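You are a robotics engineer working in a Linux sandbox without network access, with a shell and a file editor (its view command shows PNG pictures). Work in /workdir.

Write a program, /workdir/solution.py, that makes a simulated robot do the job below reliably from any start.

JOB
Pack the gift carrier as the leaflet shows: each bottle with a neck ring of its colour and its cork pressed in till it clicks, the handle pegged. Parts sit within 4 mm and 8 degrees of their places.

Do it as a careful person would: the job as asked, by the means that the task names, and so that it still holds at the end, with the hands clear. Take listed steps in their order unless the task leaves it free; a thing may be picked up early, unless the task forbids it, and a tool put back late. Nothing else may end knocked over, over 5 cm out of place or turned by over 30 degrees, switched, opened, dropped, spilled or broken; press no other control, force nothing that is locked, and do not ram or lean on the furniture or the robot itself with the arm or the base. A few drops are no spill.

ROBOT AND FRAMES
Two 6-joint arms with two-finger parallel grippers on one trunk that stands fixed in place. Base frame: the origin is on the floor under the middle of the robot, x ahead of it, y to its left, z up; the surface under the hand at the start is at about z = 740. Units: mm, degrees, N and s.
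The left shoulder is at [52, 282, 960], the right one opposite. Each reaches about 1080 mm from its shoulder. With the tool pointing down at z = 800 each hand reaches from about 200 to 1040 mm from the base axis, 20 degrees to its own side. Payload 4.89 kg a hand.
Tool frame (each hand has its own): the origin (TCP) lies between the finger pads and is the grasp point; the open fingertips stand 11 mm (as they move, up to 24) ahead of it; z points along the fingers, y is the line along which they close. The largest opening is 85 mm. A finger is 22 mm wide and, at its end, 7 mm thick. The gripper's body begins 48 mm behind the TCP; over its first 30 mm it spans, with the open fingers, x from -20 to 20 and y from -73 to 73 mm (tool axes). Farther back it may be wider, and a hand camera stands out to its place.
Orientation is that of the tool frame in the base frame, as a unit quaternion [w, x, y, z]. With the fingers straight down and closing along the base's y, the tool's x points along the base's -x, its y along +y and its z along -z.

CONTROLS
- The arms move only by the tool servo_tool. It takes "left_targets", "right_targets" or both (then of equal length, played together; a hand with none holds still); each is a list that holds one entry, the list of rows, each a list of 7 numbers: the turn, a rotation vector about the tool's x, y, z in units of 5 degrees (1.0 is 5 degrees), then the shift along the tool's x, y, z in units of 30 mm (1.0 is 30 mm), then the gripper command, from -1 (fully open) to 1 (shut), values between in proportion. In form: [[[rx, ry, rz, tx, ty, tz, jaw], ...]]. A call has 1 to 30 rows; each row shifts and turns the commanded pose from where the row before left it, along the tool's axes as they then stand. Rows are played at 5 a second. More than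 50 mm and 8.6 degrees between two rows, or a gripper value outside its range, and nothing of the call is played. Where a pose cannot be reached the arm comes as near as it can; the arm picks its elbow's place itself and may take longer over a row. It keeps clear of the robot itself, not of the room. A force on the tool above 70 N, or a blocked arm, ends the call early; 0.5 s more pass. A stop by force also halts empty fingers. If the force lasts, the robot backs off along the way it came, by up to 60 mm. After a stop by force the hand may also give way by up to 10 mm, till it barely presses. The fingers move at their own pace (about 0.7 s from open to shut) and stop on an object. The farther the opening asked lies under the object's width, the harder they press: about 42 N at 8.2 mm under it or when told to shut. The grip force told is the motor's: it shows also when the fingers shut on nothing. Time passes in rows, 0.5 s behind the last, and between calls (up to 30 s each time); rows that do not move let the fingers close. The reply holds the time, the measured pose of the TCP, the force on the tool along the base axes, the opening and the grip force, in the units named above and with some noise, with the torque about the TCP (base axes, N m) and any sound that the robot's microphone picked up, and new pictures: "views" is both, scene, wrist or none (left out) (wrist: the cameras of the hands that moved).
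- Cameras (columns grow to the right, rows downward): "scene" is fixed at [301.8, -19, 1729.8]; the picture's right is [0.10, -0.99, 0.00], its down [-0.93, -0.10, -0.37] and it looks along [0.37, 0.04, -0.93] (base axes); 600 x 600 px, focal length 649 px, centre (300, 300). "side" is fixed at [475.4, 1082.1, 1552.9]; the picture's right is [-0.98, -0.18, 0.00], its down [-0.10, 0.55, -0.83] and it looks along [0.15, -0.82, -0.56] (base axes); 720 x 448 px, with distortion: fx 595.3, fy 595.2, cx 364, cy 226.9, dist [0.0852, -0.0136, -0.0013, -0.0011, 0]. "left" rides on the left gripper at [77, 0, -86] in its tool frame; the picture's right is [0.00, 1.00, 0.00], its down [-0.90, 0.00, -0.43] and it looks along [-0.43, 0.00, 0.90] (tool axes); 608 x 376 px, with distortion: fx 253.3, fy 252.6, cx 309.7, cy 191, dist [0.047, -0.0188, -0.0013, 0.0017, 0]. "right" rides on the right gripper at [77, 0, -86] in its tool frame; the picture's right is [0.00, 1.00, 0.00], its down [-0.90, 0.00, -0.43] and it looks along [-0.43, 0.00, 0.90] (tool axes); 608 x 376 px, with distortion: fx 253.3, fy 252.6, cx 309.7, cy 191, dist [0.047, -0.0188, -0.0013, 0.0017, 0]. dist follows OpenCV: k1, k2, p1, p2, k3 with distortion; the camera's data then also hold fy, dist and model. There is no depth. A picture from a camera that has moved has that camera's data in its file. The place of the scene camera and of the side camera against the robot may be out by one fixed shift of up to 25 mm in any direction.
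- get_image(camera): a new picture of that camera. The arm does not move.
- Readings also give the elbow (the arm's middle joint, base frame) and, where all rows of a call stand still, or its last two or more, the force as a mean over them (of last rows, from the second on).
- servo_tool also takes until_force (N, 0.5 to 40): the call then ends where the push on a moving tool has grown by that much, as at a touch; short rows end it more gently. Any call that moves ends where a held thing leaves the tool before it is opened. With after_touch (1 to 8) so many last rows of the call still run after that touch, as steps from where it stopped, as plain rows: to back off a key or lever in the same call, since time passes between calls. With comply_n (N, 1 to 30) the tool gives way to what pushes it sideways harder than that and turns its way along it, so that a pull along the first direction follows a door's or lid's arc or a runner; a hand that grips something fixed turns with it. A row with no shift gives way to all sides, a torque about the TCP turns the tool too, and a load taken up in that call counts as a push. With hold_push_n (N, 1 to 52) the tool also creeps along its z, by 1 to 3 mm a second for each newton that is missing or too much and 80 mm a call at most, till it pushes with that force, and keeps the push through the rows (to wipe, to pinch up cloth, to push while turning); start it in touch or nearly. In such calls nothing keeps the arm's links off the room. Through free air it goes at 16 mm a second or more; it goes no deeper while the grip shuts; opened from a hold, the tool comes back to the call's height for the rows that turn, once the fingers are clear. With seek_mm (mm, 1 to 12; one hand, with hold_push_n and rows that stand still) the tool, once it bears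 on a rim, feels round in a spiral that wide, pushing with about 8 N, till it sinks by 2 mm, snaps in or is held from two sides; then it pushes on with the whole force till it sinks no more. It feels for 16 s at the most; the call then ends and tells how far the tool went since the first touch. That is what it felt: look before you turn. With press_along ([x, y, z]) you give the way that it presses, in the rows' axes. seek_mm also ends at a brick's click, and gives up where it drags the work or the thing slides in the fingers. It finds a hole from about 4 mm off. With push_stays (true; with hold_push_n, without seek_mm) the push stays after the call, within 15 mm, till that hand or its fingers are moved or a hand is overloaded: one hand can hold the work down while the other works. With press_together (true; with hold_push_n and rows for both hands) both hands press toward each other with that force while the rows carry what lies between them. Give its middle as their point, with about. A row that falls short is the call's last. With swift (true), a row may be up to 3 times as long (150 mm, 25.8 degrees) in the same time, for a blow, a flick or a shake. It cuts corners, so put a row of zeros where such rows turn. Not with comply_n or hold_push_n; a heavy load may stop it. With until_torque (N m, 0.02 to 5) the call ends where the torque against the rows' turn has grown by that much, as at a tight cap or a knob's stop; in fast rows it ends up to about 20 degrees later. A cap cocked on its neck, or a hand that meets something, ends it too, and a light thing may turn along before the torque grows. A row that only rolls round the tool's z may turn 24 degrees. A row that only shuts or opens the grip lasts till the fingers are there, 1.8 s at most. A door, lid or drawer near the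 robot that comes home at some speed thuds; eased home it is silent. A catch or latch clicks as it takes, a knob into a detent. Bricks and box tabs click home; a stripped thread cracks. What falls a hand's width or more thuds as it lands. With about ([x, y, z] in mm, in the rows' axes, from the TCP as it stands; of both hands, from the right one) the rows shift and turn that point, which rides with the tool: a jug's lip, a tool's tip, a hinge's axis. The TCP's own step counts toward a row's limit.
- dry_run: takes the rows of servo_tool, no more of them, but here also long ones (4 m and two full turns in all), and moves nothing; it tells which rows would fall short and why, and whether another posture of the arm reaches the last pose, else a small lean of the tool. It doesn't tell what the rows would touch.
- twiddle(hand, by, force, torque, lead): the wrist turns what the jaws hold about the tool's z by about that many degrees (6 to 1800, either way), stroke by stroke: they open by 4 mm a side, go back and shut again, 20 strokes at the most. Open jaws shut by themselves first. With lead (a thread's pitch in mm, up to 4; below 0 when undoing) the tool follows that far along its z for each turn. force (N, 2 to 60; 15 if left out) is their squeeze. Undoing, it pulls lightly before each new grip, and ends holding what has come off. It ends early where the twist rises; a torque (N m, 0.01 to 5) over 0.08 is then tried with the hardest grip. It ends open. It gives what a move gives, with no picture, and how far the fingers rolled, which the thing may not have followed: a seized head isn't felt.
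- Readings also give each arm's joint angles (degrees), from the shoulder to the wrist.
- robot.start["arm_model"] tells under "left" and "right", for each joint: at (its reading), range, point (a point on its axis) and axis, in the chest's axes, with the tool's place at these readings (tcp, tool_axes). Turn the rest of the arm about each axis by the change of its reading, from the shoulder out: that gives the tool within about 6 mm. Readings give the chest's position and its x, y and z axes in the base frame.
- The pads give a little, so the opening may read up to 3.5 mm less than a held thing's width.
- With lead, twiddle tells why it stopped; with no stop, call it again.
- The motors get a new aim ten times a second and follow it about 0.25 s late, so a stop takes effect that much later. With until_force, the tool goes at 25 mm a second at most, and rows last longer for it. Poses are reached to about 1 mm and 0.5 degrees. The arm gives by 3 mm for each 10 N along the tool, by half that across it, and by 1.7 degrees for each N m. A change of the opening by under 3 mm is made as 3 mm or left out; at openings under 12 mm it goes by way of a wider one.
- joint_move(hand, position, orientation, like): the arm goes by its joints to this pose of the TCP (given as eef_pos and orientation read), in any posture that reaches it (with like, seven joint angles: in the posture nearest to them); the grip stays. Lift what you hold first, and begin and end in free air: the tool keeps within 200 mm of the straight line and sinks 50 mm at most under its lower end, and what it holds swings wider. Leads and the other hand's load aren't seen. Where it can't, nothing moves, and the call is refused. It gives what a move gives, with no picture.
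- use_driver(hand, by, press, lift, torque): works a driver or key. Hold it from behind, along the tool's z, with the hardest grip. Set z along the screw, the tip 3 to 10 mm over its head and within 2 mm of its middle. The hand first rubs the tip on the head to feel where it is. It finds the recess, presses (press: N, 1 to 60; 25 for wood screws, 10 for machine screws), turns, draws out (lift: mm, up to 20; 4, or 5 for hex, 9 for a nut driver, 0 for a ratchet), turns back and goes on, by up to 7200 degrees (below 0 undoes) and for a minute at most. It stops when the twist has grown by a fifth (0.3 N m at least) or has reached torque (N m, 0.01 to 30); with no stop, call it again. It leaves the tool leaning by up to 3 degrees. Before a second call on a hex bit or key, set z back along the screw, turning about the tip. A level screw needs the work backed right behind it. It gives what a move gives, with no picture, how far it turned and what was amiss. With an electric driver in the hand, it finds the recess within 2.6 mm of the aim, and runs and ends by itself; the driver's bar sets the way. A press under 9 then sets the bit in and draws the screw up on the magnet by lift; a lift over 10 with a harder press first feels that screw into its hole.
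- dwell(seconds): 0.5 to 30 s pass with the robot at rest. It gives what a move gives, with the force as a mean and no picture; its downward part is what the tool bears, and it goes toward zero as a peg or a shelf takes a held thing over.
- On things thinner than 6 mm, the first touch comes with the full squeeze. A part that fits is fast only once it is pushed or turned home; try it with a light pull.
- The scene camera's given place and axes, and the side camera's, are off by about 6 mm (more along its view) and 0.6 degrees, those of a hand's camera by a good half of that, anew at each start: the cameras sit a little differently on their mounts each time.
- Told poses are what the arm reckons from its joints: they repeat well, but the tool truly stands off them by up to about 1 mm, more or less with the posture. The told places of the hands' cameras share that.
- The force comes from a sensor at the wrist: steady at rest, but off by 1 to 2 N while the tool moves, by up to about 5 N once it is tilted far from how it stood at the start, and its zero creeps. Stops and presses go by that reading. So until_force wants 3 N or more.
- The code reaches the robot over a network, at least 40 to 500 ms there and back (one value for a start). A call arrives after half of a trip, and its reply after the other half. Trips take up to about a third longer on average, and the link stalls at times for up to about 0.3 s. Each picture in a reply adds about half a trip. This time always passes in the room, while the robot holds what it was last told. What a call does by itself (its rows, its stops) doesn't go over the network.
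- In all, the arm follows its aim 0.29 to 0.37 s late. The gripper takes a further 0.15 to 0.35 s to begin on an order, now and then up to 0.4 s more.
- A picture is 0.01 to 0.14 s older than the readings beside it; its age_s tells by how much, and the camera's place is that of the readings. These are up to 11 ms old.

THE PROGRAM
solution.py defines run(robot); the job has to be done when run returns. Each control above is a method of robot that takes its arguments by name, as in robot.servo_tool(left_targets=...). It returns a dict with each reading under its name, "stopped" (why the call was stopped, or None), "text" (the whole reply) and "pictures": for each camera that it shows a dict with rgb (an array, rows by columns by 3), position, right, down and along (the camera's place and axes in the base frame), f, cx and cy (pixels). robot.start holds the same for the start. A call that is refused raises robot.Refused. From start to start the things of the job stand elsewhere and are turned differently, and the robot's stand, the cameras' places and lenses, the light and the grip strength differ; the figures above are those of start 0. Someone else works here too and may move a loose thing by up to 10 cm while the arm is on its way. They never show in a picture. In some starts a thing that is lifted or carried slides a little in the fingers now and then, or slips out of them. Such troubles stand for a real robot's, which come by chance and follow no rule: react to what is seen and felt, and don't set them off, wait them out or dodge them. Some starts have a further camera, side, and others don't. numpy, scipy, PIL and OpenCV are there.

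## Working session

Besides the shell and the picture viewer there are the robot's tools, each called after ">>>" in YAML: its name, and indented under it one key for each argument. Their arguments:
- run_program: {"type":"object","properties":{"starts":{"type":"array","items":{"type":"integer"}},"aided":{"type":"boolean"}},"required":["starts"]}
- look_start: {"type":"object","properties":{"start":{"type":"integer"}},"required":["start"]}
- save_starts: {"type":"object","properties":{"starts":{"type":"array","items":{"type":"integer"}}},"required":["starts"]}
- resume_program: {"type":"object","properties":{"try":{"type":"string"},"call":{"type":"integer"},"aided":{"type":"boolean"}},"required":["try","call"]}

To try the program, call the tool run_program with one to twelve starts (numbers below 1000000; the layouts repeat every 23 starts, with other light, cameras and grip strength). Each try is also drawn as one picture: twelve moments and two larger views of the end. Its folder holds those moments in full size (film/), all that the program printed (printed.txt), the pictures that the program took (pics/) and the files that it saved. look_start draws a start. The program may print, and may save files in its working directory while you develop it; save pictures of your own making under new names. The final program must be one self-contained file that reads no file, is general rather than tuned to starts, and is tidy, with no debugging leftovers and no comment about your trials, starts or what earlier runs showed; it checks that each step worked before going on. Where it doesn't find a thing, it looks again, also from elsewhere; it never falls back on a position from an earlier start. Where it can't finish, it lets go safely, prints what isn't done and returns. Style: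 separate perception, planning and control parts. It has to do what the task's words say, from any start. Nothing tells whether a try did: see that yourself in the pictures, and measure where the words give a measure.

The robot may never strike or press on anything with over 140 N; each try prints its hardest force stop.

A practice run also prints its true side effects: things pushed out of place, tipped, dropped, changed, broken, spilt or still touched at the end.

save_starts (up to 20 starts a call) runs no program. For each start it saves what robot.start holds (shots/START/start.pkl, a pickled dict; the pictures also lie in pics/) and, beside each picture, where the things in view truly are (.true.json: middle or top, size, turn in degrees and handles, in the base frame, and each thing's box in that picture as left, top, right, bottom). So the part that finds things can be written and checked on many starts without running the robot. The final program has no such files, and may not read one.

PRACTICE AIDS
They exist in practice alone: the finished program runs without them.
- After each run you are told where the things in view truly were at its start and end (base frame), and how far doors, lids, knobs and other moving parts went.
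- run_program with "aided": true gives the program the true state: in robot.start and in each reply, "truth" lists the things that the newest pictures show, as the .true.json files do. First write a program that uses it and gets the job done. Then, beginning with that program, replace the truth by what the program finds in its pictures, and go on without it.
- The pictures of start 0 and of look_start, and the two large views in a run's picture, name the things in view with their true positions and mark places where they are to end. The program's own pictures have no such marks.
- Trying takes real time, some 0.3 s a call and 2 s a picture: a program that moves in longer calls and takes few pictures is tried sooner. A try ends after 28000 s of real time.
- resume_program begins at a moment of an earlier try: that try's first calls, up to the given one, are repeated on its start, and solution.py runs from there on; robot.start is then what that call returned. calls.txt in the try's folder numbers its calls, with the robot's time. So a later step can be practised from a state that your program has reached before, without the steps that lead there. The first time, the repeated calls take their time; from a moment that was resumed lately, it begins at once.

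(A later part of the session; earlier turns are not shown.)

```bash
cd /workdir && cat src/d_planning.py
```

```text
# ======================================================================================
# Planning
# ======================================================================================

MARGINS = (1.0, 2.5, 5.0, 10.0, 16.0)
CROWDING = (np.inf, 1.0, 0.4, 0.15)
STEEPEST_TILT = 61.0
APPROACH_GAP, RELEASE_GAP = 16.0, 9.0
LOOK_HEIGHT, TRAVEL_HEIGHT = 40.0, 195.0
CEILING, REGRIP_COST = 1130.0, 5.0


class Arm:
    """What one arm can reach with its elbow up, and where its wrist and forearm then are."""
    UPPER, FORE, SIDEWAYS, WRIST, TOOL = 425.0, 392.0, 134.0, 100.0, 242.0
    REACH, MOST_LEAN = UPPER + FORE - 5.0, 20.0

    def __init__(self, side):
        self.side = side
        self.shoulder = np.array([60.0, 420.0 * side, 960.0])
        self.parking = shift(440, 540 * side, 1090) @ DOWN
        self.watching = shift(620, 130 * side, 1130) @ turn("z", -90 * side) @ DOWN @ turn("y", -45)

    def showing(self, tool):
        """The pose, tilted like this one, in which the hand shows its load to the other's camera."""
        turns = [turn("z", yaw - heading(tool[:3, 1])) @ tool for yaw in (90, -90)]
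        frames = np.array([pose((620, 60 * self.side, 1050), frame[:3, :3]) for frame in turns])
        return frames[np.argmax(self.solve(frames)[0])]

    def wrist_chain(self, tools):
        """For tool poses: the flange, the two joints behind it, and the axis that the elbow bends about."""
        fingers = tools[..., :3, 2]
        flange = tools[..., :3, 3] - self.TOOL * fingers
        away = flange - self.shoulder
        span = np.maximum(np.hypot(away[..., 0], away[..., 1]), self.SIDEWAYS + 1)
        bearing = np.arctan2(away[..., 1], away[..., 0]) + self.side * np.arcsin(self.SIDEWAYS / span)
        across = np.stack([-np.sin(bearing), np.cos(bearing), np.zeros_like(bearing)], axis=-1)
        inner = flange - self.WRIST * unit(np.cross(fingers, across))
        return flange, inner, inner + self.side * self.SIDEWAYS * across, across

    def solve(self, tools):
        """For tool poses: how far the arm is from its limits, the last joint's angle, and points along the links."""
        flange, inner, wrist, across = self.wrist_chain(tools)
        link, length = flange - inner, np.linalg.norm(wrist - self.shoulder, axis=-1)
        spin = np.degrees(np.arctan2((link * tools[..., :3, 1]).sum(-1), -(link * tools[..., :3, 0]).sum(-1)))
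        slack = np.min([self.REACH + 1 - length, length - 220, 3 * (171 - np.abs(spin))], axis=0)
        along = np.minimum((self.UPPER ** 2 - self.FORE ** 2 + length ** 2) / (2 * length), self.UPPER)[..., None]
        outward = unit(wrist - self.shoulder)
        elbow = self.shoulder + along * outward + np.sqrt(self.UPPER ** 2 - along ** 2) * np.cross(outward, across)
        links = [flange, inner, (inner + wrist) / 2] + [wrist + share * (elbow - wrist) for share in (0, 0.2, 0.4, 0.6)]
        return slack, -spin, np.stack(links, axis=-2)

    def leaned(self, tools, degrees):
        """The poses with the tool leaned by so much about its TCP, toward the shoulder."""
        if not np.any(degrees):
            return tools
        vectors = unit(np.cross(tools[..., :3, 3] - self.shoulder, UP)) * degrees[..., None]
        turns = Rotation.from_rotvec(vectors.reshape(-1, 3), degrees=True).as_matrix().reshape(vectors.shape + (3,))
        result = tools.copy()
        result[..., :3, :3] = turns @ tools[..., :3, :3]
        return result

    def lean(self, tools):
        """How far the tool has to lean to get to each of these poses."""
        degrees = np.zeros(tools.shape[:-2])
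        for _ in range(4):
            lack = np.linalg.norm(self.wrist_chain(self.leaned(tools, degrees))[2] - self.shoulder, axis=-1) - self.REACH
            if lack.max() <= 0:
                break
            degrees = (degrees + lack / 3.6).clip(0, self.MOST_LEAN)
        return degrees

    def within_reach(self, tools):
        return self.leaned(tools, self.lean(tools))


ARMS = {"left": Arm(1), "right": Arm(-1)}


def surface_points(bodies, spacing):
    """Points all over the bodies' surfaces, their corners among them."""
    clouds = []
    for body in bodies:
        low, high = body.corners.min(axis=0), body.corners.max(axis=0)
        axes = [np.linspace(a, b, int((b - a) / spacing) + 2) for a, b in zip(low, high)]
        points = np.stack(np.meshgrid(*axes), axis=-1).reshape(-1, 3)
        depth = body.distance(points)
        clouds += [body.corners, points[(depth < 0.01) & (depth > -0.7 * spacing)]]
    return np.vstack(clouds).astype(np.float32)


@lru_cache(maxsize=None)
def hand_points(*widths):
    """Points over the whole hand, in the tool frame, at each of these openings."""
    clouds = [surface_points(HAND_FITTINGS, 11.0)]
    for width in widths:
        bodies = gripper_shape(width).bodies
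        clouds += [surface_points(bodies[:2], 4.0), surface_points(bodies[2:], 7.5)]
    return np.vstack(clouds)


class Terrain:
    """Height maps of the table with its things, each grown by one of the margins.

    What stands clear of such a map can go straight up from there, or come straight down to there.
    """
    ORIGIN, SIZE = np.array([100.0, -850.0]), np.array([1300, 1700])

    def __init__(self, scene, left_out=None):
        self.shunned = scene.shunned
        self.maps = [np.full(self.SIZE, TABLE + (1.2 if margin < MARGINS[-1] else margin), np.float32)
                     for margin in MARGINS]
        for thing in scene.without(left_out):
            for body in thing.kind.shape.solids:
                self.add(body, thing.pose)
        coarse = cv2.dilate(self.maps[0], np.ones((5, 5)))[2::5, 2::5]
        self.for_links = np.max([cv2.dilate(coarse, cv2.getStructuringElement(cv2.MORPH_ELLIPSE, (size, size))) + drop
                                 for size, drop in ((29, 25), (23, 52), (15, 68))], axis=0)

    def add(self, body, frame):
        normals = body.normals @ frame[:3, :3].T
        corners = apply(frame, body.corners)
        slopes = np.where(np.abs(normals[:, 2]) < 1e-4, -1e-4, normals[:, 2])
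        for heights, margin in zip(self.maps, MARGINS):
            low = np.clip(corners[:, :2].min(axis=0) - margin - self.ORIGIN, 0, self.SIZE).astype(int)
            high = np.clip(corners[:, :2].max(axis=0) + margin + 2 - self.ORIGIN, 0, self.SIZE).astype(int)
            spots = np.stack(np.mgrid[low[0]:high[0], low[1]:high[1]], axis=-1) + self.ORIGIN
            levels = (margin - body.offsets + normals @ frame[:3, 3] - spots @ normals[:, :2].T) / slopes
            top = np.minimum(levels[..., slopes > 0].min(axis=-1), corners[:, 2].max() + margin)
            patch = heights[low[0]:high[0], low[1]:high[1]]
            np.maximum(patch, np.where(top >= levels[..., slopes < 0].max(axis=-1), top, 0), out=patch)

    def cells(self, points, size=1):
        rows, columns = (((points[..., axis] - self.ORIGIN[axis] + 0.5) / size).astype(np.int32)
                         .clip(0, self.SIZE[axis] // size - 1) for axis in (0, 1))
        return rows * (self.SIZE[1] // size) + columns

    def depths(self, frames, points, levels):
        """For each of these margins and each frame: how deep each of the points, which ride with it, lies."""
        frames = frames.astype(np.float32)
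        placed = points @ frames[..., :3, :3].swapaxes(-1, -2) + frames[..., None, :3, 3]
        cells = self.cells(placed)
        return [self.maps[level].take(cells) - placed[..., 2] for level in levels]

    def crowding(self, frames, points):
        """A cost for each frame that grows as its points come near things; infinite where they touch."""
        counts = [(depth > 0).sum(axis=-1) for depth in self.depths(frames, points, range(len(CROWDING)))]
        cost = sum(weight * np.minimum(np.sqrt(count), 8) / 4 for weight, count in zip(CROWDING[1:], counts[1:]))
        return np.where(counts[0] > 0, np.inf, cost)

    def rise(self, frames, points, floor=0.0):
        """How far each frame has to go up till its points are well clear of everything, and this high over the table."""
        lowest = frames[..., 2, 3] + (frames[..., 2, :3].astype(np.float32) @ points.T).min(axis=-1)
        return np.maximum(self.depths(frames, points, [-1])[0].max(axis=-1), TABLE + floor - lowest).clip(0)

    def slack(self, arm, tools):
        """The arm's room to its limits at these poses; below zero also where a link would touch something."""
        slack, _, links = arm.solve(tools)
        clear = (links[..., 2] > self.for_links.take(self.cells(links, 5))).all(axis=-1)
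        apart = np.linalg.norm((links - arm.parking[:3, 3] * (1, -1, 1))[..., :2], axis=-1).min(axis=-1) > 230
        return np.where(clear & apart, slack, -1.0)

    def dislike(self, arm, tools):
        """A cost for tool poses that are like those with which this arm has failed before."""
        return sum(5 * (np.linalg.norm(tools[:, :2, 3] - tool[:2, 3], axis=1) < 50)
                   * np.exp(-((tools[:, :3, :3] - tool[:3, :3]) ** 2).sum(axis=(1, 2)))
                   for other, tool in self.shunned if other is arm)


def raised(frames, heights):
    frames = np.array(frames)
    frames[..., 2, 3] += heights
    return frames


def is_above(a, b):
    """Whether the way from a to b is straight down."""
    return np.linalg.norm(a[:2] - b[:2]) < 0.3


# ---- Grips, and the legs on which a thing goes from place to place ----

@dataclass(eq=False)
class Grip:
    """A tool pose in a thing's frame, with the thing's width between the fingers."""
    pose: np.ndarray
    width: float
    cost: float = 0.0


@lru_cache(maxsize=None)
def grips(kind):
    """The grips that hold a thing of this kind well, the cheapest first."""
    return sorted((grip for hold in kind.holds for grip in grips_on(kind, hold)), key=lambda grip: grip.cost)


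def grips_on(kind, hold):
    low, high = hold.contact.min(axis=0), hold.contact.max(axis=0)
    middle, size = (low + high) / 2, high - low
    xs = middle[0] + (np.arange(-7.5, 7.6, 2.5) if kind.is_round else np.linspace(-1, 1, 35) * (size[0] / 2 + 1))
    zs = np.arange(max(low[1] - 5, high[1] - 19), high[1] + 1, 1.5 if size[1] < 15 else 3.0)
    wanted = min(size[1] + 1, 16) * (1 if kind.is_round else 2 * PAD_HALF_WIDTH)
    for tilt, x, z in itertools.product(range(-hold.steepest, hold.steepest + 1, 10), xs, zs):
        tips = shift(x, 0, z if abs(tilt) <= 90 else 2 * middle[1] - z) @ turn("y", tilt) @ DOWN
        tool = tips @ shift(z=-finger_tip(hold.width))
        on_pad = apply(inverse(tips), np.insert(hold.contact, 1, 0, axis=1))[:, ::2]
        held = on_pad[(np.abs(on_pad[:, 0]) < PAD_HALF_WIDTH - (2.5 if kind.is_round else 0)) & (on_pad[:, 1] < -0.5)]
        share = (len(held) / wanted) ** (1 if kind.is_round else 0.6)
        if share > 0.48 and (kind is not BOTTLE or clears(kind, tool @ shift(z=4), hold.width + 3)):
            cost = 3 * max(0.0, 1 - share) + 10 * max(0.0, 0.7 - share) + 1.5 * np.sin(np.radians(tilt)) ** 2
            cost += abs(held[:, 0].mean()) / 6 if kind.is_round else abs(x) / 100
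            if kind is BAR and abs(x) > 20 and not in_sight(apply(inverse(tool), (-81 * np.sign(x), 0, 6))):
                cost += 4
            yield Grip(tool, hold.width, cost)


def in_sight(point):
    """Whether the hand's camera sees this point of the tool's x-z plane, past the palm."""
    x, _, z = point - CAMERA_MOUNT[:3, 3]
    return -8 < np.degrees(np.arctan2(-x, z)) < 54


def clears(kind, tool, opening):
    """Whether a hand at this pose in a thing's frame stays off the thing."""
    points = apply(tool, hand_points(opening))
    return all(body.distance(points).min() > 0.8 for body in kind.shape.solids)


def between_pads(thing, tool, grip):
    """The thing's pose in the tool frame once the pads, which were to take this grip, have squared it."""
    found = inverse(tool) @ thing.pose
    seat = turn("y", rotation_vector(found @ grip)[1]) @ inverse(grip)
    return moved(seat, (apply(found, thing.kind.shape.middle) - apply(seat, thing.kind.shape.middle)) * (1, 0, 1))


class Station:
    """A place at which a thing is taken or left, with the tool poses that can do that there.

    way holds the thing's poses on its last stretch, the place itself last; it comes straight down to the first.
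    The fingers open by gap there. With a drop, they let go that far above the place.
    """

    def __init__(self, kind, way, terrain, gap, cost=0.0, holder=None, drop=0.0):
        self.kind, self.terrain, self.gap, self.holder, self.drop = kind, terrain, gap, holder, drop
        way = [*way[:-1], raised(way[-1], drop)]
        self.way, self.cost, self.known = np.array(way), cost + (1 + drop / 4 if drop else 0), {}
        self.most_lean = 1.0 if len(way) > 1 or holder else 7.0
        self.seats = self.way if holder is None else inverse(holder.pose) @ self.way
        self.headroom = max(LOOK_HEIGHT - self.way[0][2, 3] + self.pose[2, 3], 10.0,
                            float(terrain.rise(self.way[0], thing_points(kind))))
        self.sweep = np.array([between(a, b, share) for a, b in zip(way[:-1], way[1:]) if not is_above(a, b)
                               for share in np.arange(0, 1, 25 / separation(a, b)[0])] + [self.pose])

    @property
    def pose(self):
        return self.way[-1]

    @cached_property
    def for_taking(self):
        """The station at which a thing that was left here is taken again."""
        return Station(self.kind, [raised(self.pose, -self.drop)], self.terrain, APPROACH_GAP)

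    def present_way(self):
        """The way as it lies now that more may be known of the holder."""
        return self.seats if self.holder is None else self.holder.pose @ self.seats

    def stances(self, grip):
        """For each hand that can use this grip here: the cost, the grip as best turned on the thing, and the rise."""
        if grip not in self.known:
            self.known[grip], choices = {}, self.turns_of(grip)
            for name, arm in ARMS.items() if len(choices) else ():
                near = choices[arm.lean(self.sweep[:, None] @ choices).max(axis=0) <= self.most_lean]
                costs, rises = self.rate(arm, grip, near) if len(near) else ([np.inf], None)
                if min(costs) < np.inf:
                    self.known[grip][name] = min(costs), near[np.argmin(costs)], rises[np.argmin(costs)]
        return self.known[grip]

    def turns_of(self, grip):
        """Those of the like grips all round the thing that come from above and aren't plainly blocked."""
        choices = self.kind.symmetries @ grip.pose
        tools = self.pose @ choices
        is_fit = (-tools[:, 2, 2] > np.cos(np.radians(STEEPEST_TILT))) & (np.abs(tools[:, 2, 1]) < 0.2)
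        if self.kind is BOTTLE:
            overhang = (tools @ shift(z=finger_tip(grip.width)))[:, :3, 3] - apply(self.pose, BOTTLE.shape.middle)
            is_fit &= np.linalg.norm(overhang[:, :2], axis=1) < 25
        few_points = hand_points(grip.width, grip.width + self.gap)[::13]
        return choices[is_fit][self.terrain.depths(tools[is_fit], few_points, [0])[0].max(axis=-1) <= 0]

    def rate(self, arm, grip, choices):
        """The cost of each of these turns of a grip for one arm, and the height from which it comes down."""
        terrain, shut, opened = self.terrain, hand_points(grip.width), hand_points(grip.width, grip.width + self.gap)
        firsts, tools = self.way[0] @ choices, arm.within_reach(self.sweep[:, None] @ choices)
        costs = terrain.crowding(tools[-1], opened) + terrain.crowding(tools[:-1], shut).max(axis=0, initial=0)
        costs += 1.5 * (1 - tools[-1, :, 2, 2] ** 2) - 0.5 * tools[-1, :, 2, 0] + terrain.dislike(arm, firsts)
        lows = np.maximum(terrain.rise(firsts, opened), self.headroom)
        highs = np.maximum(lows, terrain.rise(self.way[0], thing_points(self.kind), TRAVEL_HEIGHT))
        leans = arm.lean(np.array([firsts, raised(firsts, lows)]))
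        descent = np.array([arm.leaned(raised(firsts, share * lows), (1 - share, share) @ leans) for share in (0.4, 0.7, 1)])
        if leans.any():
            load = apply(inverse(grip.pose), thing_points(self.kind)) if len(self.way) > 1 else opened
            costs += (terrain.crowding(descent, np.vstack([shut, load])).max(axis=0) + leans.sum(axis=0) / 4).clip(
                max=np.where(leans.any(axis=0), np.inf, 0))
        low = terrain.slack(arm, np.concatenate([tools, descent])).min(axis=0)
        high = np.minimum(low, terrain.slack(arm, raised(firsts, highs)))
        costs += 0.5 + 3 * (1 - np.clip((low + high) / 100, -0.3, 1)) ** 2
        return np.where(low > 0, costs, np.inf), np.where(high > 0, highs, lows)


@lru_cache(maxsize=None)
def thing_points(kind):
    return surface_points(kind.shape.solids, 6.0)


@dataclass
class Leg:
    """One hand carries the thing with one grip, given as it is turned on the thing at either end.

    lift and hover are the heights over the two ends from which the hand looks first.
    """
    cost: float
    hand: str
    width: float
    end: Station
    take: np.ndarray
    lift: float
    leave: np.ndarray
    hover: float


def best_leg(start, end, limit=np.inf):
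    best = None
    for grip in grips(start.kind):
        if grip.cost >= limit:
            break
        if start.known.get(grip) == {}:
            continue
        for hand, (leave_cost, *leaving) in end.stances(grip).items():
            if grip.cost + leave_cost < limit and hand in start.stances(grip):
                take_cost, *taking = start.stances(grip)[hand]
                if grip.cost + take_cost + leave_cost < limit:
                    limit = grip.cost + take_cost + leave_cost
                    best = Leg(limit, hand, grip.width, end, *taking, *leaving)
    return best


def plan_legs(start, goals, stops):
    """The cheapest chain of legs from the start to one of the goals, by way of the stops if need be."""
    best, limit = None, np.inf
    chains = {start: (0.0, [])}
    for _ in range(3):
        for (station, (cost, legs)), goal in itertools.product(chains.items(), goals):
            leg = best_leg(station, goal, limit - cost - goal.cost)
            if leg:
                best, limit = legs + [leg], cost + leg.cost + goal.cost
        longer = {}
        for station, (cost, legs) in chains.items():
            for stop in stops() if limit > cost + REGRIP_COST + 2 else ():
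                known = longer.get(stop.for_taking, (np.inf,))[0]
                leg = best_leg(station, stop, min(limit, known) - cost - stop.cost - 2)
                if leg:
                    longer[stop.for_taking] = (cost + leg.cost + stop.cost, legs + [leg])
        chains = longer
    return best


def stopping_places(thing, scene, terrain, drop=0.0):
    """Free places at which the thing can be set down to take it anew, with another grip or the other hand."""
    kind, stations = thing.kind, []

    def add(way, holder=None, cost=0.0, least_drop=0.0):
        stations.append(Station(kind, way, terrain, RELEASE_GAP, REGRIP_COST + cost, holder, max(drop, least_drop)))

    if kind in (LOWER_DIVIDER, UPPER_DIVIDER):
        for slot in (scene.rack.pose @ seat for seat in RACK_SEATS):
            if all(separation(slot, other.pose)[0] > 20 for other in scene.group(scene.rack) if other is not thing):
                add([raised(slot, 20), slot], scene.rack)
        return stations
    for board in [other for other in scene.things if other.kind is BOARD and kind in (CORK, PEG)]:
        for x, y in CORK_HOLES if kind is CORK else PEG_HOLES:
            seat = board.pose @ shift(x, y, BOARD_TOP - kind.holds[0].contact[0, 1] + 0.5)
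            if terrain.depths(seat, thing_points(kind), [0])[0].max() < 20:
                add(ways_in(kind, seat)[0], board)
    for spot in free_spots(kind, scene, terrain):
        above, on = (shift(*spot, TABLE + height) for height in (16, 0))
        for yaw in kind.yaws(kind.rests[0], 60):
            add([above @ turn("z", yaw), on @ turn("z", yaw)], cost=3.0 if kind in (CORK, PEG) else 0.0)
        for yaw in range(0, 360, 60) if kind in (CORK, PEG) else ():
            add([frame @ turn("z", yaw) @ kind.rests[kind.tilts.index(90)] for frame in (above, on)], least_drop=4.0)
    return stations


def free_spots(kind, scene, terrain):
    """Up to three roomy spots on the table that both hands reach well."""
    room = ndimage.distance_transform_edt(terrain.maps[0][::10, ::10] < TABLE + 3) * 10
    spots = np.stack(np.indices(room.shape), axis=-1) * 10.0 + terrain.ORIGIN
    farthest = np.max([np.linalg.norm(spots - arm.shoulder[:2], axis=-1) for arm in ARMS.values()], axis=0)
    merit = np.minimum(room - kind.shape.radius, 90) - 0.6 * np.abs(farthest - 680)
    edge = -scene.table.distance(np.insert(spots, 2, TABLE, axis=-1))
    merit[np.minimum(room, edge - 50) < kind.shape.radius * (0.4 if kind is BOTTLE else 1) + 22] = -np.inf
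    for _ in range(3):
        spot = spots[np.unravel_index(np.argmax(merit), merit.shape)]
        if merit.max() > -np.inf:
            yield spot
        merit[np.linalg.norm(spots - spot, axis=-1) < 110] = -np.inf


# ---- Routes through free air ----

def stretch(arm, a, b):
    """Closely spaced poses from a to b; the tool turns about the vertical the way that its last joint allows."""
    swing = wrap(heading(b[:3, 1]) - heading(a[:3, 1]))
    spins = arm.solve(np.array([a, b]))[1]
    bearings = [heading(frame[:3, 3] - arm.shoulder) for frame in (a, b)]
    swing += 360 * np.round((spins[1] - spins[0] + bearings[1] - bearings[0] - swing) / 360)
    rest = rotation_vector(inverse(a) @ turn("z", -swing) @ b)
    count = int(max(np.linalg.norm(b[:3, 3] - a[:3, 3]) / 8, abs(swing) / 3, np.linalg.norm(rest) / 2)) + 2
    shares = np.linspace(0, 1, count)[:, None]
    frames = np.tile(np.eye(4), (count, 1, 1))
    frames[:, :3, 3] = a[:3, 3] + shares * (b[:3, 3] - a[:3, 3])
    frames[:, :3, :3] = (Rotation.from_rotvec(shares * swing * UP, degrees=True).as_matrix() @ a[:3, :3]
                         @ Rotation.from_rotvec(shares * rest, degrees=True).as_matrix())
    return frames


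def waypoints(arm, lows):
    """Ways between two poses to choose from: level ones, the lowest first, and then ones with a bend."""
    for level in np.arange(780, CEILING, 20):
        yield [raised(frame, max(0.0, level - frame[2, 3])) for frame in lows]
    direct, chance = stretch(arm, *lows), np.random.default_rng(0)
    for _ in range(300):
        via = direct[int(chance.uniform(0.0, 1.0) * len(direct))].copy()
        via[:3, 3] += chance.uniform(0, 0.3) * (arm.shoulder - via[:3, 3]) + chance.uniform(-80, 80, 3)
        via[2, 3] = chance.uniform(min(frame[2, 3] for frame in lows), CEILING)
        first, last = (raised(frame, max(0.0, chance.uniform(-150, 150))) for frame in lows)
        yield [first, via, last]


def plan_route(arm, start, end, points, terrain):
    """Stretches that lead up from the start, over everything, and down to the end; None if there is no such way."""
    least = min(0.0, *arm.solve(arm.within_reach(np.array([start, end])))[0]) - 1
    for floor in (TRAVEL_HEIGHT, 135.0, 90.0, 50.0, 0.0):
        lows = [raised(frame, terrain.rise(frame, points, floor) + 0.1) for frame in (start, end)]
        for way in waypoints(arm, lows) if arm.solve(arm.within_reach(np.array(lows)))[0].min() >= least else ():
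            route = [stretch(arm, a, b) for a, b in zip([start] + way, way + [end])]
            high, upright = arm.within_reach(np.concatenate(route[1:-1])), np.concatenate([route[0], route[-1]])
            if (terrain.slack(arm, high).min() >= least and np.abs(np.diff(arm.solve(high)[1])).max() < 40
                    and terrain.rise(high, points, floor).max() <= 0
                    and terrain.crowding(arm.within_reach(upright)[arm.lean(upright) > 1], points).sum() < np.inf):
                return [frames for frames in route if max(separation(frames[0], frames[-1])) > 0.5]
    return None


# ---- What the leaflet shows ----

PACKING_ORDER = (LOWER_DIVIDER, UPPER_DIVIDER, BOTTLE, RING, CORK, BAR, PEG)
BOTTLE_CELLS = {"red": [(-CELL, CELL), (CELL, -CELL)], "yellow": [(CELL, CELL), (-CELL, -CELL)]}
ENTRY_HEIGHTS = {LOWER_DIVIDER: 43.0, UPPER_DIVIDER: 58.0, BOTTLE: 60.0, RING: 37.0, CORK: 20.0, PEG: 22.0}
SAFE_DROPS = {BOTTLE: (0, 5), RING: (0, 6, 14), CORK: (0, 6), PEG: (0, 4, 8)}
RING_SEAT, CORK_SEAT = shift(z=89.5), shift(z=106)
BAR_SEAT = shift(z=152.3)
PEG_SEATS = [shift(66 * side, 0, -3) for side in SIDES]


def ways_in(kind, seat):
    """The last stretches on which a thing can reach its seat, as lists of the poses at which to look and go on."""
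    if kind is LOWER_DIVIDER:
        return [[raised(seat @ turn("z", twist), 90), raised(seat, ENTRY_HEIGHTS[kind]), seat]
                for twist in (18, -18, 35, -35)]
    if kind is BAR:
        return [[seat @ shift(side * distance) for distance in (145, 128, 98, 68, 39, 23)] for side in SIDES]
    return [[raised(seat, ENTRY_HEIGHTS[kind]), seat]]


def is_packed(thing):
    return isinstance(thing.holder, Thing) and (thing.holder.kind is CARRIER or is_packed(thing.holder))


def open_seats(thing, scene):
    """The places that the leaflet shows for this part and that are still free, as (holder, seat on it)."""
    carrier, bottles = scene.carrier, scene.of(BOTTLE)
    seats = {LOWER_DIVIDER: [(carrier, shift(z=CARRIER_FLOOR))],
             UPPER_DIVIDER: [(carrier, shift(z=CARRIER_FLOOR) @ turn("z", 90))],
             BOTTLE: [(carrier, shift(x, y, CARRIER_FLOOR)) for x, y in BOTTLE_CELLS.get(thing.colour, ())],
             RING: [(bottle, RING_SEAT) for bottle in bottles if bottle.colour == thing.colour],
             CORK: [(bottle, CORK_SEAT) for bottle in bottles],
             BAR: [(carrier, BAR_SEAT)],
             PEG: [(scene.of(BAR)[0], seat) for seat in PEG_SEATS]}[thing.kind]
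    taken = [other.pose for other in scene.of(thing.kind) if is_packed(other)]
    return [(holder, seat) for holder, seat in seats
            if all(separation(holder.pose @ seat, frame)[0] > 20 for frame in taken)]


def goals_for(thing, scene, terrain):
    return [Station(thing.kind, way, terrain, RELEASE_GAP, holder=holder, drop=drop)
            for drop in SAFE_DROPS.get(thing.kind, [0]) for holder, seat in open_seats(thing, scene)
            for way in ways_in(thing.kind, holder.pose @ seat)]


def plan_packing(thing, scene):
    """The legs that bring a part from where it is to one of its places in the carrier; None if there are none."""
    terrain = Terrain(scene, thing)
    start = Station(thing.kind, [thing.pose], terrain, APPROACH_GAP)
    return plan_legs(start, goals_for(thing, scene, terrain), lru_cache(lambda: stopping_places(thing, scene, terrain)))


def plan_leaving(thing, scene, may_pack=True):
    """For a part in a hand, gripped as it is: the leg to its place in the carrier, or else to a stopping place."""
    terrain, hand, legs = Terrain(scene, thing), thing.holder.name, []
    grip = Grip(inverse(thing.seat), thing.width)
    stations = [station for drop in (0, 5, 10) for station in stopping_places(thing, scene, terrain, drop)]
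    for station in stations + (goals_for(thing, scene, terrain) if may_pack else []):
        if hand in station.stances(grip):
            cost, *leaving = station.stances(grip)[hand]
            legs.append(Leg(cost + 2 * station.cost, hand, grip.width, station, grip.pose, 0.0, *leaving))
    return min(legs, key=lambda leg: leg.cost, default=None)


def plan_centring(bar, scene):
    """The leg that slides the bar, which rests in both slots, to their middle."""
    terrain = Terrain(scene, bar)
    seat = min(scene.carrier.pose @ BAR_SEAT @ BAR.symmetries, key=lambda frame: separation(frame, bar.pose)[1])
    start, end = (Station(BAR, [frame], terrain, APPROACH_GAP, holder=scene.carrier) for frame in (bar.pose, seat))
    return best_leg(start, end)


def plan_pressing(thing, scene):
    """The hand, and its pose in the thing's frame, that puts shut fingertips on the middle of the thing's top."""
    station = Station(thing.kind, [thing.pose], Terrain(scene, thing), 0.0)
    top, options = thing.kind.shape.corners[:, 2].max(), []
    for tilt in range(-40, 41, 10):
        tool = shift(z=top) @ turn("y", tilt) @ DOWN @ shift(np.sign(tilt) * (PAD_HALF_WIDTH - 1), 0, -finger_tip(0))
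        options += [(cost + abs(tilt) / 30, hand, choice)
                    for hand, (cost, choice, _) in station.stances(Grip(tool, 0.0)).items()]
    return min(options, key=lambda option: option[0])[1:] if options else None
```

```bash
cd /workdir && cat src/f_job.py; cat dev/debug.py; cat mk.sh; cat lib.py
```

```text
# ======================================================================================
# The job
# ======================================================================================

SURVEY = [(480, 380, 15), (720, 400, 20), (850, 270, 0), (780, 230, -80), (780, 70, -15), (620, 60, 70), (520, 70, -10)]
SURVEY_HEIGHT = 1040.0
CENTRING_TOLERANCE = 0.9
SEEN_EDGE_ON = (LOWER_DIVIDER, UPPER_DIVIDER, BAR)


def probes(kind):
    """Changes of a part's pose with which to try its seat, the likeliest first."""
    if kind.is_round:
        offsets = np.vstack([np.zeros(3), circle(2.0, count=6), circle(3.8, count=10), circle(5.6, count=14)])
    else:
        offsets = sorted(itertools.product(np.arange(-2.4, 2.5, 0.8), (-1.0, 0.0, 1.0), [0.0]),
                         key=lambda offset: np.hypot(offset[0], 1.7 * offset[1]))
    return [pose(offset) for offset in offsets]


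def bar_probes(is_entering):
    """The same for the bar: it is shifted before the first slot, and swung about that once it is in."""
    steps = [(0, 0), (0, 1), (0, -1), (1, 0), (-1, 0), (0, 2), (0, -2)]
    return [shift(0, 2 * y, 2 * z) if is_entering else turn("y", 1.3 * z) @ turn("z", 1.3 * y) for y, z in steps]


class Job:
    def __init__(self, robot):
        self.hands = {name: Hand(robot, name) for name in ARMS}
        self.scene = Scene()
        self.chance, self.attempt = np.random.default_rng(0), None

    # ---- Getting about ----

    def held_by(self, hand):
        return next((thing for thing in self.scene.things if thing.holder is hand), None)

    def bulk(self, hand):
        """Points over the hand and what it holds, and the terrain that they have to stay clear of."""
        load, points = self.held_by(hand), hand_points(round(hand.width))
        if load:
            points = np.vstack([points, apply(load.seat, thing_points(load.kind))])
        return points, Terrain(self.scene, load)

    def move(self, hand, goal):
        if max(separation(hand.aim, hand.arm.within_reach(goal))) < 2:
            return
        route = plan_route(hand.arm, hand.aim, goal, *self.bulk(hand))
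        if route is None:
            raise Setback(f"there is no route for the {hand.name} hand")
        for frames in route:
            hand.fly(frames)

    def go(self, hand, goal):
        """Moves one hand, once the other is out of its way."""
        for other in self.hands.values():
            if other is not hand:
                self.move(other, other.arm.parking)
        self.move(hand, goal)

    def approach(self, hand, goal):
        """The same for the pose from which a step begins; it is noted in case the step fails."""
        self.attempt = hand.arm, goal
        self.go(hand, goal)

    # ---- Looking ----

    def viewpoints(self, scatter=0.0):
        """Hands and poses from which, all together, the whole table shows."""
        spots = np.array(SURVEY) + scatter * self.chance.uniform(-1, 1, (len(SURVEY), 3)) * (60, 60, 50)
        return [(hand, shift(x, y * hand.arm.side, SURVEY_HEIGHT) @ turn("z", yaw * hand.arm.side) @ DOWN)
                for hand in self.hands.values() for x, y, yaw in spots]

    def views_from(self, viewpoints):
        """A view from each of the viewpoints that can be reached."""
        for hand, frame in viewpoints:
            load, (points, terrain) = self.held_by(hand), self.bulk(hand)
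            frame = raised(frame, terrain.rise(frame, points, TRAVEL_HEIGHT))
            if plan_route(hand.arm, hand.aim, frame, points, terrain) is not None:
                self.go(hand, frame)
                if not load and hand.opening < FULL_OPENING:
                    hand.set_opening(FULL_OPENING)
                view = hand.look()
                if load:
                    view.blind |= grown(view.silhouette([load]), 6)
                yield view

    def survey(self):
        """Looks over the whole table, and again from elsewhere till the carrier and the rack are found."""
        views = []
        for hand in self.hands.values():
            hand.fly([raised(hand.aim, max(0.0, SURVEY_HEIGHT + 20 - hand.aim[2, 3])), hand.arm.parking])
        for scatter in (0.0, 1.0, 1.0):
            views += self.views_from(self.viewpoints(scatter))
            self.scene.first_survey(views)
            if self.scene.carrier.is_found and self.scene.rack.is_found:
                return self.scene.tell_dividers_apart(views)
        raise Setback("the carrier or the rack of dividers cannot be found")

    def find_missing(self):
        """Looks for what is missing, first near where it was last, then all over and from elsewhere."""
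        for scatter in (0.0, 1.0):
            spots = [thing.last_pose[:3, 3] for thing in self.scene.missing if thing.last_pose is not None]
            viewpoints, views = self.viewpoints(scatter), []
            if spots:
                viewpoints.sort(key=lambda viewpoint: np.linalg.norm(viewpoint[1][:3, 3] - spots[0]))
            for view in self.views_from(viewpoints):
                views.append(view)
                self.scene.review(view)
                if len(views) % 3 == 0 or len(views) == len(viewpoints):
                    self.scene.search(views, self.scene.missing)
                    if not self.scene.missing:
                        return

    def watch(self, thing, view):
        """Fits a thing anew in a view; it is a setback if the thing is gone or has moved far."""
        root, before = thing, thing.pose
        while root.holder is not None:
            root = root.holder
        if not self.scene.refit(thing, view):
            self.scene.forget(root)
            raise Setback(f"the {root} is not where it was")
        distance, angle = separation(before, thing.pose)
        if distance > 8 or angle > 10:
            raise Setback(f"the {root} has moved")

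    # ---- Taking a part ----

    def grasp(self, thing, leg):
        """Comes down on a part, looking twice on the way, and shuts the fingers on it."""
        hand, width, missing = self.hands[leg.hand], leg.width, self.scene.missing
        self.approach(hand, raised(thing.pose @ leg.take, leg.lift))
        hand.set_opening(width + APPROACH_GAP)
        view = hand.look()
        self.watch(thing, view)
        self.scene.review(view)
        if self.scene.missing != missing:
            raise Setback(f"the {self.scene.missing[0]} is not where it was")
        hand.fly([raised(thing.pose @ leg.take, height) for height in (leg.lift, LOOK_HEIGHT)])
        self.watch(thing, hand.look())
        tool = thing.pose @ leg.take
        hand.fly([raised(tool, LOOK_HEIGHT - 5)])
        if hand.feel(tool):
            if hand.pose[2, 3] > tool[2, 3] + 3:
                raise Setback(f"the fingers met something on the way to the {thing}")
            hand.fly([raised(hand.aim, 1)])
        hand.set_opening(0)
        if abs(hand.width - width) > max(2.0, 0.15 * width):
            hand.set_opening(width + APPROACH_GAP)
            hand.fly([raised(hand.aim, LOOK_HEIGHT)], 15)
            if thing.holder is None:
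                self.scene.forget(thing)
            raise Setback(f"the fingers missed the {thing}")
        thing.holder, thing.seat = hand, between_pads(thing, hand.pose, leg.take)
        thing.width, thing.tries = width, 0

    def take(self, thing, leg):
        self.grasp(thing, leg)
        thing.holder.fly([raised(thing.holder.aim, 20)], 8)

    def check_grip(self, thing):
        if thing.holder.width < 0.6 * thing.width:
            self.scene.forget(thing)
            raise Setback(f"the {thing} has slipped out of the fingers")

    def inspect(self, thing):
        """Shows a held part to the other hand's camera. Returns whether it has slid in the fingers."""
        hand = thing.holder
        other = next(other for other in self.hands.values() if other is not hand)
        self.go(hand, hand.arm.showing(hand.aim))
        self.check_grip(thing)
        other.set_opening(FULL_OPENING)
        self.move(other, other.arm.watching)
        return self.scene.fit_from_aside(thing, other.look())

    # ---- Leaving a part ----

    def sight(self, thing, station):
        """Looks how the part sits in the hand and where its place is. Returns the tool's poses for the way there."""
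        view = thing.holder.look()
        self.check_grip(thing)
        if self.scene.fit_in_hand(thing, view):
            raise Setback(f"the {thing} has slid in the fingers")
        if station.holder:
            self.watch(station.holder, view)
        return station.present_way() @ inverse(thing.seat)

    def leave(self, thing, leg):
        """Carries a held part to the leg's end, and lets go of it there."""
        hand, station = thing.holder, leg.end
        thing.seat, thing.tries = thing.seat @ leg.take @ inverse(leg.leave), thing.tries + 1
        self.approach(hand, raised(station.present_way()[0] @ inverse(thing.seat), leg.hover))
        tools = self.sight(thing, station)
        hand.fly([raised(tools[0], leg.hover), raised(tools[0], min(leg.hover, station.headroom))])
        is_level = not is_above(station.way[-2], station.pose)
        for stage in range(1 if is_level else len(tools) - 1):
            if hand.feel(tools[stage], step=5 if stage == 0 else 3):
                raise Setback(f"the {thing} met something on the way to its place")
            tools = self.sight(thing, station)
            hand.fly([tools[stage]], 2)
        hand.heard = ""
        (self.thread if is_level else self.lower)(thing, station)
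        self.release(thing, station)

    def lower(self, thing, station):
        """Lowers a part into its seat; where it lands on an edge, it is lifted and tried a little aside."""
        hand, (above, seat) = thing.holder, station.present_way()[-2:]
        tolerance = 0.0 if station.drop else 0.35 * (above[2, 3] - seat[2, 3])
        for attempt, probe in enumerate(probes(thing.kind)):
            tool = seat @ probe @ inverse(thing.seat)
            if attempt:
                hand.fly([raised(hand.aim, 2.5), raised(tool, hand.aim[2, 3] + 2.5 - tool[2, 3])], 3)
            has_landed = hand.feel(raised(tool, 0 if station.drop else -3), step=1.5)
            if not has_landed or thing.pose[2, 3] - seat[2, 3] < tolerance:
                return
        raise Setback(f"the {thing} does not go into its place")

    def thread(self, bar, station):
        """Pushes the bar through the one slot and into the other; after a setback it is drawn out again."""
        hand = bar.holder
        free, trail = hand.resting_force(), [hand.aim]
        try:
            for stage in range(1, len(station.way)):
                self.push_on(bar, station, stage, free)
                trail.append(hand.aim)
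        except Setback:
            if bar.holder is hand:
                hand.follow(trail[::-1], 4)
            raise

    def push_on(self, bar, station, stage, free):
        """One stage of that. The probe that got through, and any sideways force, tell how the bar truly sits."""
        hand = bar.holder
        for probe in bar_probes(stage == 1):
            way = station.present_way()
            start, end = way[stage - 1:stage + 1] @ probe @ inverse(bar.seat)
            hand.fly([start], 2)
            if not hand.push(end, free):
                pressure = (hand.force - free) @ way[stage][:3, :3] * (0, 1, 1)
                ease = 0.4 * (pressure - pressure.clip(-0.4, 0.4))
                bar.seat = inverse(moved(end, way[stage][:3, :3] @ ease.clip(-1, 1))) @ way[stage]
                return
            self.check_grip(bar)
            hand.fly([start], 3)
            self.watch(station.holder, hand.look())
        raise Setback(f"the {bar} does not go through its slots")

    def release(self, thing, station):
        hand, seat = thing.holder, raised(station.present_way()[-1], -station.drop)
        offset = thing.pose[:3, 3] - seat[:3, 3]
        hand.set_opening(thing.width + RELEASE_GAP)
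        thing.put(moved(seat, offset.clip(-1.5, 1.5) * (1, 1, 0)), station.holder)
        thing.is_home = is_packed(thing) and (thing.kind not in (CORK, BAR) or "snap" in hand.heard)
        hand.fly([raised(hand.aim, LOOK_HEIGHT)], 15)
        view = hand.look()
        self.watch(thing, view)
        if thing.holder and self.scene.is_astray(thing, view):
            self.scene.forget(thing)
            raise Setback(f"the {thing} is not where it was left")

    def set_down(self, thing):
        """Lowers a held part, however it sits in the fingers, over a free spot as far as it goes, and lets go."""
        hand, (points, terrain) = thing.holder, self.bulk(thing.holder)
        for spot in itertools.islice(free_spots(thing.kind, self.scene, terrain), 1):
            self.go(hand, moved(hand.aim, (*spot, TABLE + TRAVEL_HEIGHT + thing.kind.shape.radius) - thing.middle))
        hand.feel(raised(hand.aim, terrain.depths(hand.aim, points, [0])[0].max()))
        hand.set_opening(thing.width + RELEASE_GAP)
        self.scene.forget(thing)
        hand.fly([raised(hand.aim, LOOK_HEIGHT)], 15)

    def carry(self, thing, leg=None):
        """Takes a held part along the leg; without one, or after a slide, to the best place for the grip as it is."""
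        if (leg is None or thing.kind in SEEN_EDGE_ON) and self.inspect(thing):
            leg = None
        leg = leg or thing.tries < 5 and plan_leaving(thing, self.scene, may_pack=thing.tries < 3)
        return self.leave(thing, leg) if leg else self.set_down(thing)

    # ---- Bringing a part home ----

    def press_in(self, cork):
        """Presses a cork, which stands in its bottle, with the shut fingertips till it clicks."""
        plan = plan_pressing(cork, self.scene)
        if plan is None:
            raise Setback(f"the {cork} cannot be reached to press it")
        hand, tips = self.hands[plan[0]], plan[1]
        hand.set_opening(0)
        self.approach(hand, raised(cork.pose @ tips, LOOK_HEIGHT))
        self.watch(cork, hand.look())
        tool = cork.pose @ tips
        hand.fly([raised(tool, LOOK_HEIGHT), raised(tool, 10)], 10)
        cork.is_home = hand.press_down(10 + 22)
        hand.fly([raised(tool, LOOK_HEIGHT)], 10)
        if not cork.is_home:
            raise Setback(f"the {cork} has not clicked")

    def centre(self, bar):
        """Slides the bar along its slots till there is room for a peg at both ends."""
        leg, carrier = plan_centring(bar, self.scene), self.scene.carrier
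        if leg is None:
            raise Setback(f"the {bar} cannot be reached to centre it")
        self.grasp(bar, leg)
        hand, place = bar.holder, carrier.pose
        try:
            for _ in range(3):
                view = hand.look()
                self.scene.fit_in_hand(bar, view)
                self.watch(carrier, view)
                place = carrier.pose
                excess = apply(inverse(place), bar.middle)[0]
                if abs(excess) < 0.6 or hand.feel(moved(hand.aim, -excess * place[:3, 0]), 6, step=2):
                    break
        finally:
            excess = apply(inverse(place), bar.middle)[0]
            hand.set_opening(bar.width + RELEASE_GAP)
            bar.holder, bar.seat = carrier, shift(excess) @ leg.end.seats[-1]
        hand.fly([raised(hand.aim, LOOK_HEIGHT)], 15)
        self.watch(bar, hand.look())
        bar.is_home = abs(bar.seat[0, 3]) < CENTRING_TOLERANCE

    # ---- The steps of the leaflet ----

    def advance(self, waiting):
        """Takes one of the waiting parts one leg farther, or home."""
        for thing in waiting:
            if isinstance(thing.holder, Hand):
                self.check_grip(thing)
        if self.scene.missing:
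            self.find_missing()
        if not self.scene.carrier.is_found:
            raise Setback("the carrier cannot be found")
        for thing in waiting:
            if isinstance(thing.holder, Hand):
                return self.carry(thing)
            if is_packed(thing):
                return self.press_in(thing) if thing.kind is CORK else self.centre(thing)
        for thing in waiting:
            legs = thing.is_found and plan_packing(thing, self.scene)
            if legs:
                self.take(thing, legs[0])
                return self.carry(thing, legs[0])
        raise Setback(f"the {waiting[0]} cannot be {'reached' if waiting[0].is_found else 'found'}")

    def pack(self, kind):
        """Packs all the parts of a kind. A way that fails after another has is shunned from then on."""
        parts, has_failed = self.scene.of(kind), False
        for _ in range(10 + 4 * len(parts)):
            try:
                self.advance([thing for thing in parts if not thing.is_home])
                has_failed = False
            except Setback as setback:
                print(f"Setback: {setback}.")
                if has_failed and self.attempt:
                    self.scene.shunned.append(self.attempt)
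                has_failed, self.attempt = True, None
            if all(thing.is_home for thing in parts):
                return
        raise Setback(f"the step with the {kind.name} keeps failing")

    def withdraw(self):
        """Lets go of whatever is still held, and takes the hands away."""
        for hand in sorted(self.hands.values(), key=lambda hand: self.held_by(hand) is None):
            try:
                if self.held_by(hand):
                    self.set_down(self.held_by(hand))
                self.move(hand, hand.arm.parking)
            except Setback as setback:
                print(f"Setback: {setback}.")

    def report(self):
        undone = [str(thing) for kind in PACKING_ORDER for thing in self.scene.of(kind) if not thing.is_home]
        print(f"Not packed: {', '.join(undone)}." if undone else "The carrier is packed.")


def run(robot):
    job = Job(robot)
    try:
        job.survey()
        for kind in PACKING_ORDER:
            job.pack(kind)
    except Setback as setback:
        print(f"Giving up: {setback}.")
    finally:
        job.withdraw()
        job.report()

# ---- debug wrapper (not part of the solution) ----
import pickle,sys,traceback,time as _time,builtins
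np.set_printoptions(precision=1,suppress=True,linewidth=200)
LOG=[]; JOB=[]; NCALL=[0]; LINES=[]; SHORT=[]; LAST=[None]; MAXSET=9
def say(*a): LINES.append(' '.join(str(x) for x in a))
def print(*a,**k):
    say('>>>',*a)
    if a[0].startswith(('The carrier is','Not packed')): return
    SHORT.append(f'[{NCALL[0]-2}] '+' '.join(str(x) for x in a).replace('Setback: the ',''))
    if len(SHORT)>MAXSET: raise RuntimeError('too many setbacks')
def six(T): return np.concatenate([T[:3,3],rotation_vector(T)])
def snap():
    if not JOB: return None
    sc=JOB[0].scene
    return [(None if t.seat is None else t.seat.copy(), None if t.holder is None else t.holder.name if isinstance(t.holder,Hand) else sc.inventory.index(t.holder)) for t in sc.inventory]
def _wrap(cls,name,after=None,before=None):
    if not hasattr(cls,name): return
    f=getattr(cls,name)
    def g(self,*a,**k):
        c=before(self,*a,**k) if before else None
        r=f(self,*a,**k)
        if after: after(self,r,c,*a,**k)
        return r
    setattr(cls,name,g)
_wrap(Job,'__init__',lambda s,r,c,*a:JOB.append(s))
def _read(s,r,c,reply):
    NCALL[0]+=1; s.torque=np.array(reply[s.name+'_ft_torque']); s.reply=LAST[0]=reply
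    extra=[l for l in reply['text'].split('\n') if not l.startswith(('left','right','time_s','chest','stopped in row'))]
    st=reply['stopped']
    if NCALL[0]>2 and ((st and 'as was asked' not in st) or any(w in reply['text'].lower() for w in ('sound','click','thud','heard'))): say('      !',NCALL[0]-2,st and st[:150],'|',' '.join(extra)[:300],[k for k in reply if not k.startswith(('left','right','chest'))] if 'KEYS' in globals() else '')
_wrap(Hand,'read',_read)
def _look(s,v,c):
    v.index=len(LOG); v.truth=s.reply.get('truth')
    LOG.append(dict(hand=s.name,pic=s.picture,tool=v.tool,width=s.width,mount=s.camera.mount.copy(),state=snap(),call=NCALL[0]-2,truth=v.truth,poses={n:h.pose for n,h in JOB[0].hands.items()}))
_wrap(Hand,'look',_look)
def _err(t,v):
    if not v.truth or not t.is_found: return ''
    key={'handle bar':'bar','slot-up divider':'divider','slot-down divider':'divider'}.get(t.kind.name,t.kind.name)
    U=[u for u in v.truth if key in u['name'] and (key!='bottle' or 'carrier' not in u['name'])]
    if not U: return ''
    u=min(U,key=lambda u:np.linalg.norm(u['centre']-t.middle)); d=t.middle-u['centre']
    return '' if np.linalg.norm(d)>40 else f'ERR{d} tilt {u["tilt"]}/{np.degrees(np.arccos(min(1,abs(t.pose[2,2])))):.1f}'
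_wrap(Hand,'feel',lambda s,r,c,T,*a,**k:say('    feel',NCALL[0]-2,'HIT' if r else 'free',s.pose[:3,3]-T[:3,3],'F',s.force,'M',(s.torque*1000).round().astype(int)))
_wrap(Hand,'set_opening',lambda s,r,c,*a,**k:say('    open',round(s.opening),s.width,'grip',s.reply[s.name+'_finger_force'],'F',s.force) if s.opening==0 else None)
def _delta(t,c): 
    P=t.pose; return np.concatenate([t.middle-apply(c,t.kind.shape.middle),rotation_vector(P@inverse(c))])
FITS=[]; _fit=fit
def fit(group,views,others,sigmas,axes=None):
    r=_fit(group,views,others,sigmas,axes); FITS.append((r,group[0].seat.copy())); return r
FOUND=[]
_wrap(Scene,'best_pose',lambda s,r,c,*a:FOUND.append(r))
def _refit(s,r,c,t,v):
    q=('e%.2f c%.2f'%(FOUND[-1].edges,FOUND[-1].colour) if len(FOUND)>c[2] else 'unseen') if t.holder is None else ('e%.2f'%FITS[-1][0] if len(FITS)>c[1] and np.allclose(FITS[-1][1],t.seat) else 'unseen')
    say(f'    v{v.index} {t.kind.name} {"ok" if r else "GONE"}',_delta(t,c[0]),q,_err(t,v))
_wrap(Scene,'refit',_refit,lambda s,t,*a,**k:(t.pose.copy(),len(FITS),len(FOUND)))
def _inhand(s,r,c,t,v):
    if len(FITS)==c[1]: return say(f'    v{v.index} hand unseen')
    say(f'    v{v.index} hand','SLID' if r else '',six(t.seat@inverse(c[0])),'e%.2f alt %.2f'%(FITS[-2][0],FITS[-1][0]),six(FITS[-1][1]@inverse(c[0]))[[0,2,4]],'w',t.holder.width,'F',t.holder.force,_err(t,v))
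_wrap(Scene,'fit_in_hand',_inhand,lambda s,t,*a,**k:(t.seat.copy(),len(FITS)))
def _aside(s,r,c,t,v):
    say(f'    v{v.index} aside','SLID' if r else '',' '.join('e%.2f %s'%(e,six(st@inverse(c[0]))[[0,2,4]]) for e,st in FITS[-3:]),_err(t,v))
_wrap(Scene,'fit_from_aside',_aside,lambda s,t,*a,**k:(t.seat.copy(),len(FITS)))
_wrap(Scene,'search',lambda s,r,c,views,*a:say('  search',len(views),[(str(t),np.round(t.middle).tolist(),round(t.pose[2,2],1)) if t.is_found else str(t) for t in c] if len(c)<4 else s.missing and [str(t) for t in s.missing]),lambda s,*a:s.missing)
_wrap(Hand,'push',lambda s,r,c,*a:say('    push','BLOCKED' if r else 'ok','F',s.force,'M',(s.torque*1000).round().astype(int)))
_wrap(Hand,'press_down',lambda s,r,c,*a:say('    press',r,s.heard,'F',s.force))
_wrap(Job,'press_in',None,lambda s,t:say(f'PRESS call {NCALL[0]-2}'))
_wrap(Job,'centre',lambda s,r,c,t:say('  centred',six(t.seat)),lambda s,t:say(f'CENTRE call {NCALL[0]-2}'))
def _tl(T): return '%+.0f/%.0f'%(np.degrees(np.arcsin(T[2,0])),heading(-T[:3,0]))
_wrap(Job,'take',None,lambda s,t,l:say(f'TAKE {t} {t.pose[:3,3]} call {NCALL[0]-2} t{LAST[0]["time_s"]:.0f} {l.hand} c{l.cost:.1f} {_tl(t.pose@l.take)}>{_tl(l.end.pose@l.leave)} tip',apply(l.leave,[0,0,finger_tip(l.width)])))
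_wrap(Job,'leave',None,lambda s,t,l:say(f'  LEAVE {l.end.pose[:3,3]} on {l.end.holder} call {NCALL[0]-2}'))
_wrap(Job,'release',None,lambda s,t,st:say('  reached',six(inverse(st.present_way()[-1])@t.pose),'F',t.holder.force))
_run=run
def run(robot):
    try: _run(robot)
    except Exception as e: say(traceback.format_exc()); SHORT.append(repr(e)[:200])
    open('log.txt','w').write('\n'.join(LINES)+'\n')
    builtins.print(' '.join(SHORT)[:500], '| packed', sum(is_packed(t) for t in JOB[0].scene.inventory),'home',sum(t.is_home for t in JOB[0].scene.inventory))
    pickle.dump((LOG,snap()),open('log.pkl','wb'))
cat src/[a-f]_*.py dev/debug.py $1 > solution.py && python3 -m py_compile solution.py
import glob,pickle,sys,time,os
for _f in sorted(glob.glob('/workdir/src/[a-f]_*.py')): exec(compile(open(_f).read(),_f,'exec'))
from mont import mont
np.set_printoptions(precision=2,suppress=True,linewidth=200)
def mkviews(V):
    cams={}; out=[]
    for v in V:
        h=v['hand']; p=v['pic']
        if h not in cams: cams[h]=Camera(p)
        R=Rotation.from_matrix(np.array([p['right'],p['down'],p['along']],float).T@CAMERA_MOUNT[:3,:3].T).as_matrix()
        w=View(cams[h],p['rgb'],pose(v['st'][h+'_eef_pos'],R),v['st'][h+'_gripper_width']); w.hand=h; w.tag=v['tag']; out.append(w)
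    return out,cams
def draw(view,things,k=2,crop=None,gamma=1.0):
    im=cv2.resize((255*(view.image[...,::-1].clip(0,255)/255)**gamma).astype(np.uint8),None,fx=k,fy=k,interpolation=cv2.INTER_CUBIC)
    for t in things:
        for u in view.project(view.edges(t,things)[0]): 
            cv2.circle(im,tuple(np.round((u+.5)*k-.5).astype(int)),0 if k<3 else 1,(0,255,0),-1)
    if crop is not None:
        u=view.project(np.array(crop[0],float)); im=cv2.getRectSubPix(im,(int(crop[1]*k),int(crop[1]*k)),tuple(map(float,(u+.5)*k)))
    return im
class FakeHand:
    def __init__(s,name,p): s.name,s.pose=name,p
def restore(state,poses):
    sc=Scene(); H={n:FakeHand(n,p) for n,p in poses.items()}
    for t,(seat,h) in zip(sc.inventory,state): t.seat=seat; t.holder=None if h is None else H[h] if isinstance(h,str) else sc.inventory[h]
    sc.table=box((380,1250),(-650,750),(0,2000)); return sc
class Run:
    def __init__(s,name):
        s.log,s.end=pickle.load(open(f'runs/{name}/log.pkl','rb')); s.cams={}
        for e in s.log: s.cams.setdefault(e['hand'],Camera(e['pic']))
        for e in s.log: s.cams[e['hand']].mount=e['mount']
    def view(s,i):
        e=s.log[i]; v=View(s.cams[e['hand']],e['pic']['rgb'],e['tool'],e['width']); v.index=i; return v
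    def scene(s,i,after=False):
        "state when picture i was taken, or (after) when the next was"
        e=s.log[i]; return restore((s.log[i+1]['state'] if i+1<len(s.log) else s.end) if after else e['state'],e['poses'])
def show(name,idx,k=1.5,cols=2,out='v/a.png',box=None,after=True,dots=True):
    r=Run(name); o=[]
    for i in idx:
        im=draw(r.view(i),r.scene(i,after).things if dots else [],k,gamma=.8)
        if box: im=im[int(box[1]*k):int(box[3]*k),int(box[0]*k):int(box[2]*k)].copy()
        cv2.putText(im,str(i),(5,20),0,.7,(0,255,255),2); o.append(im)
    mont(o,out,cols)
```

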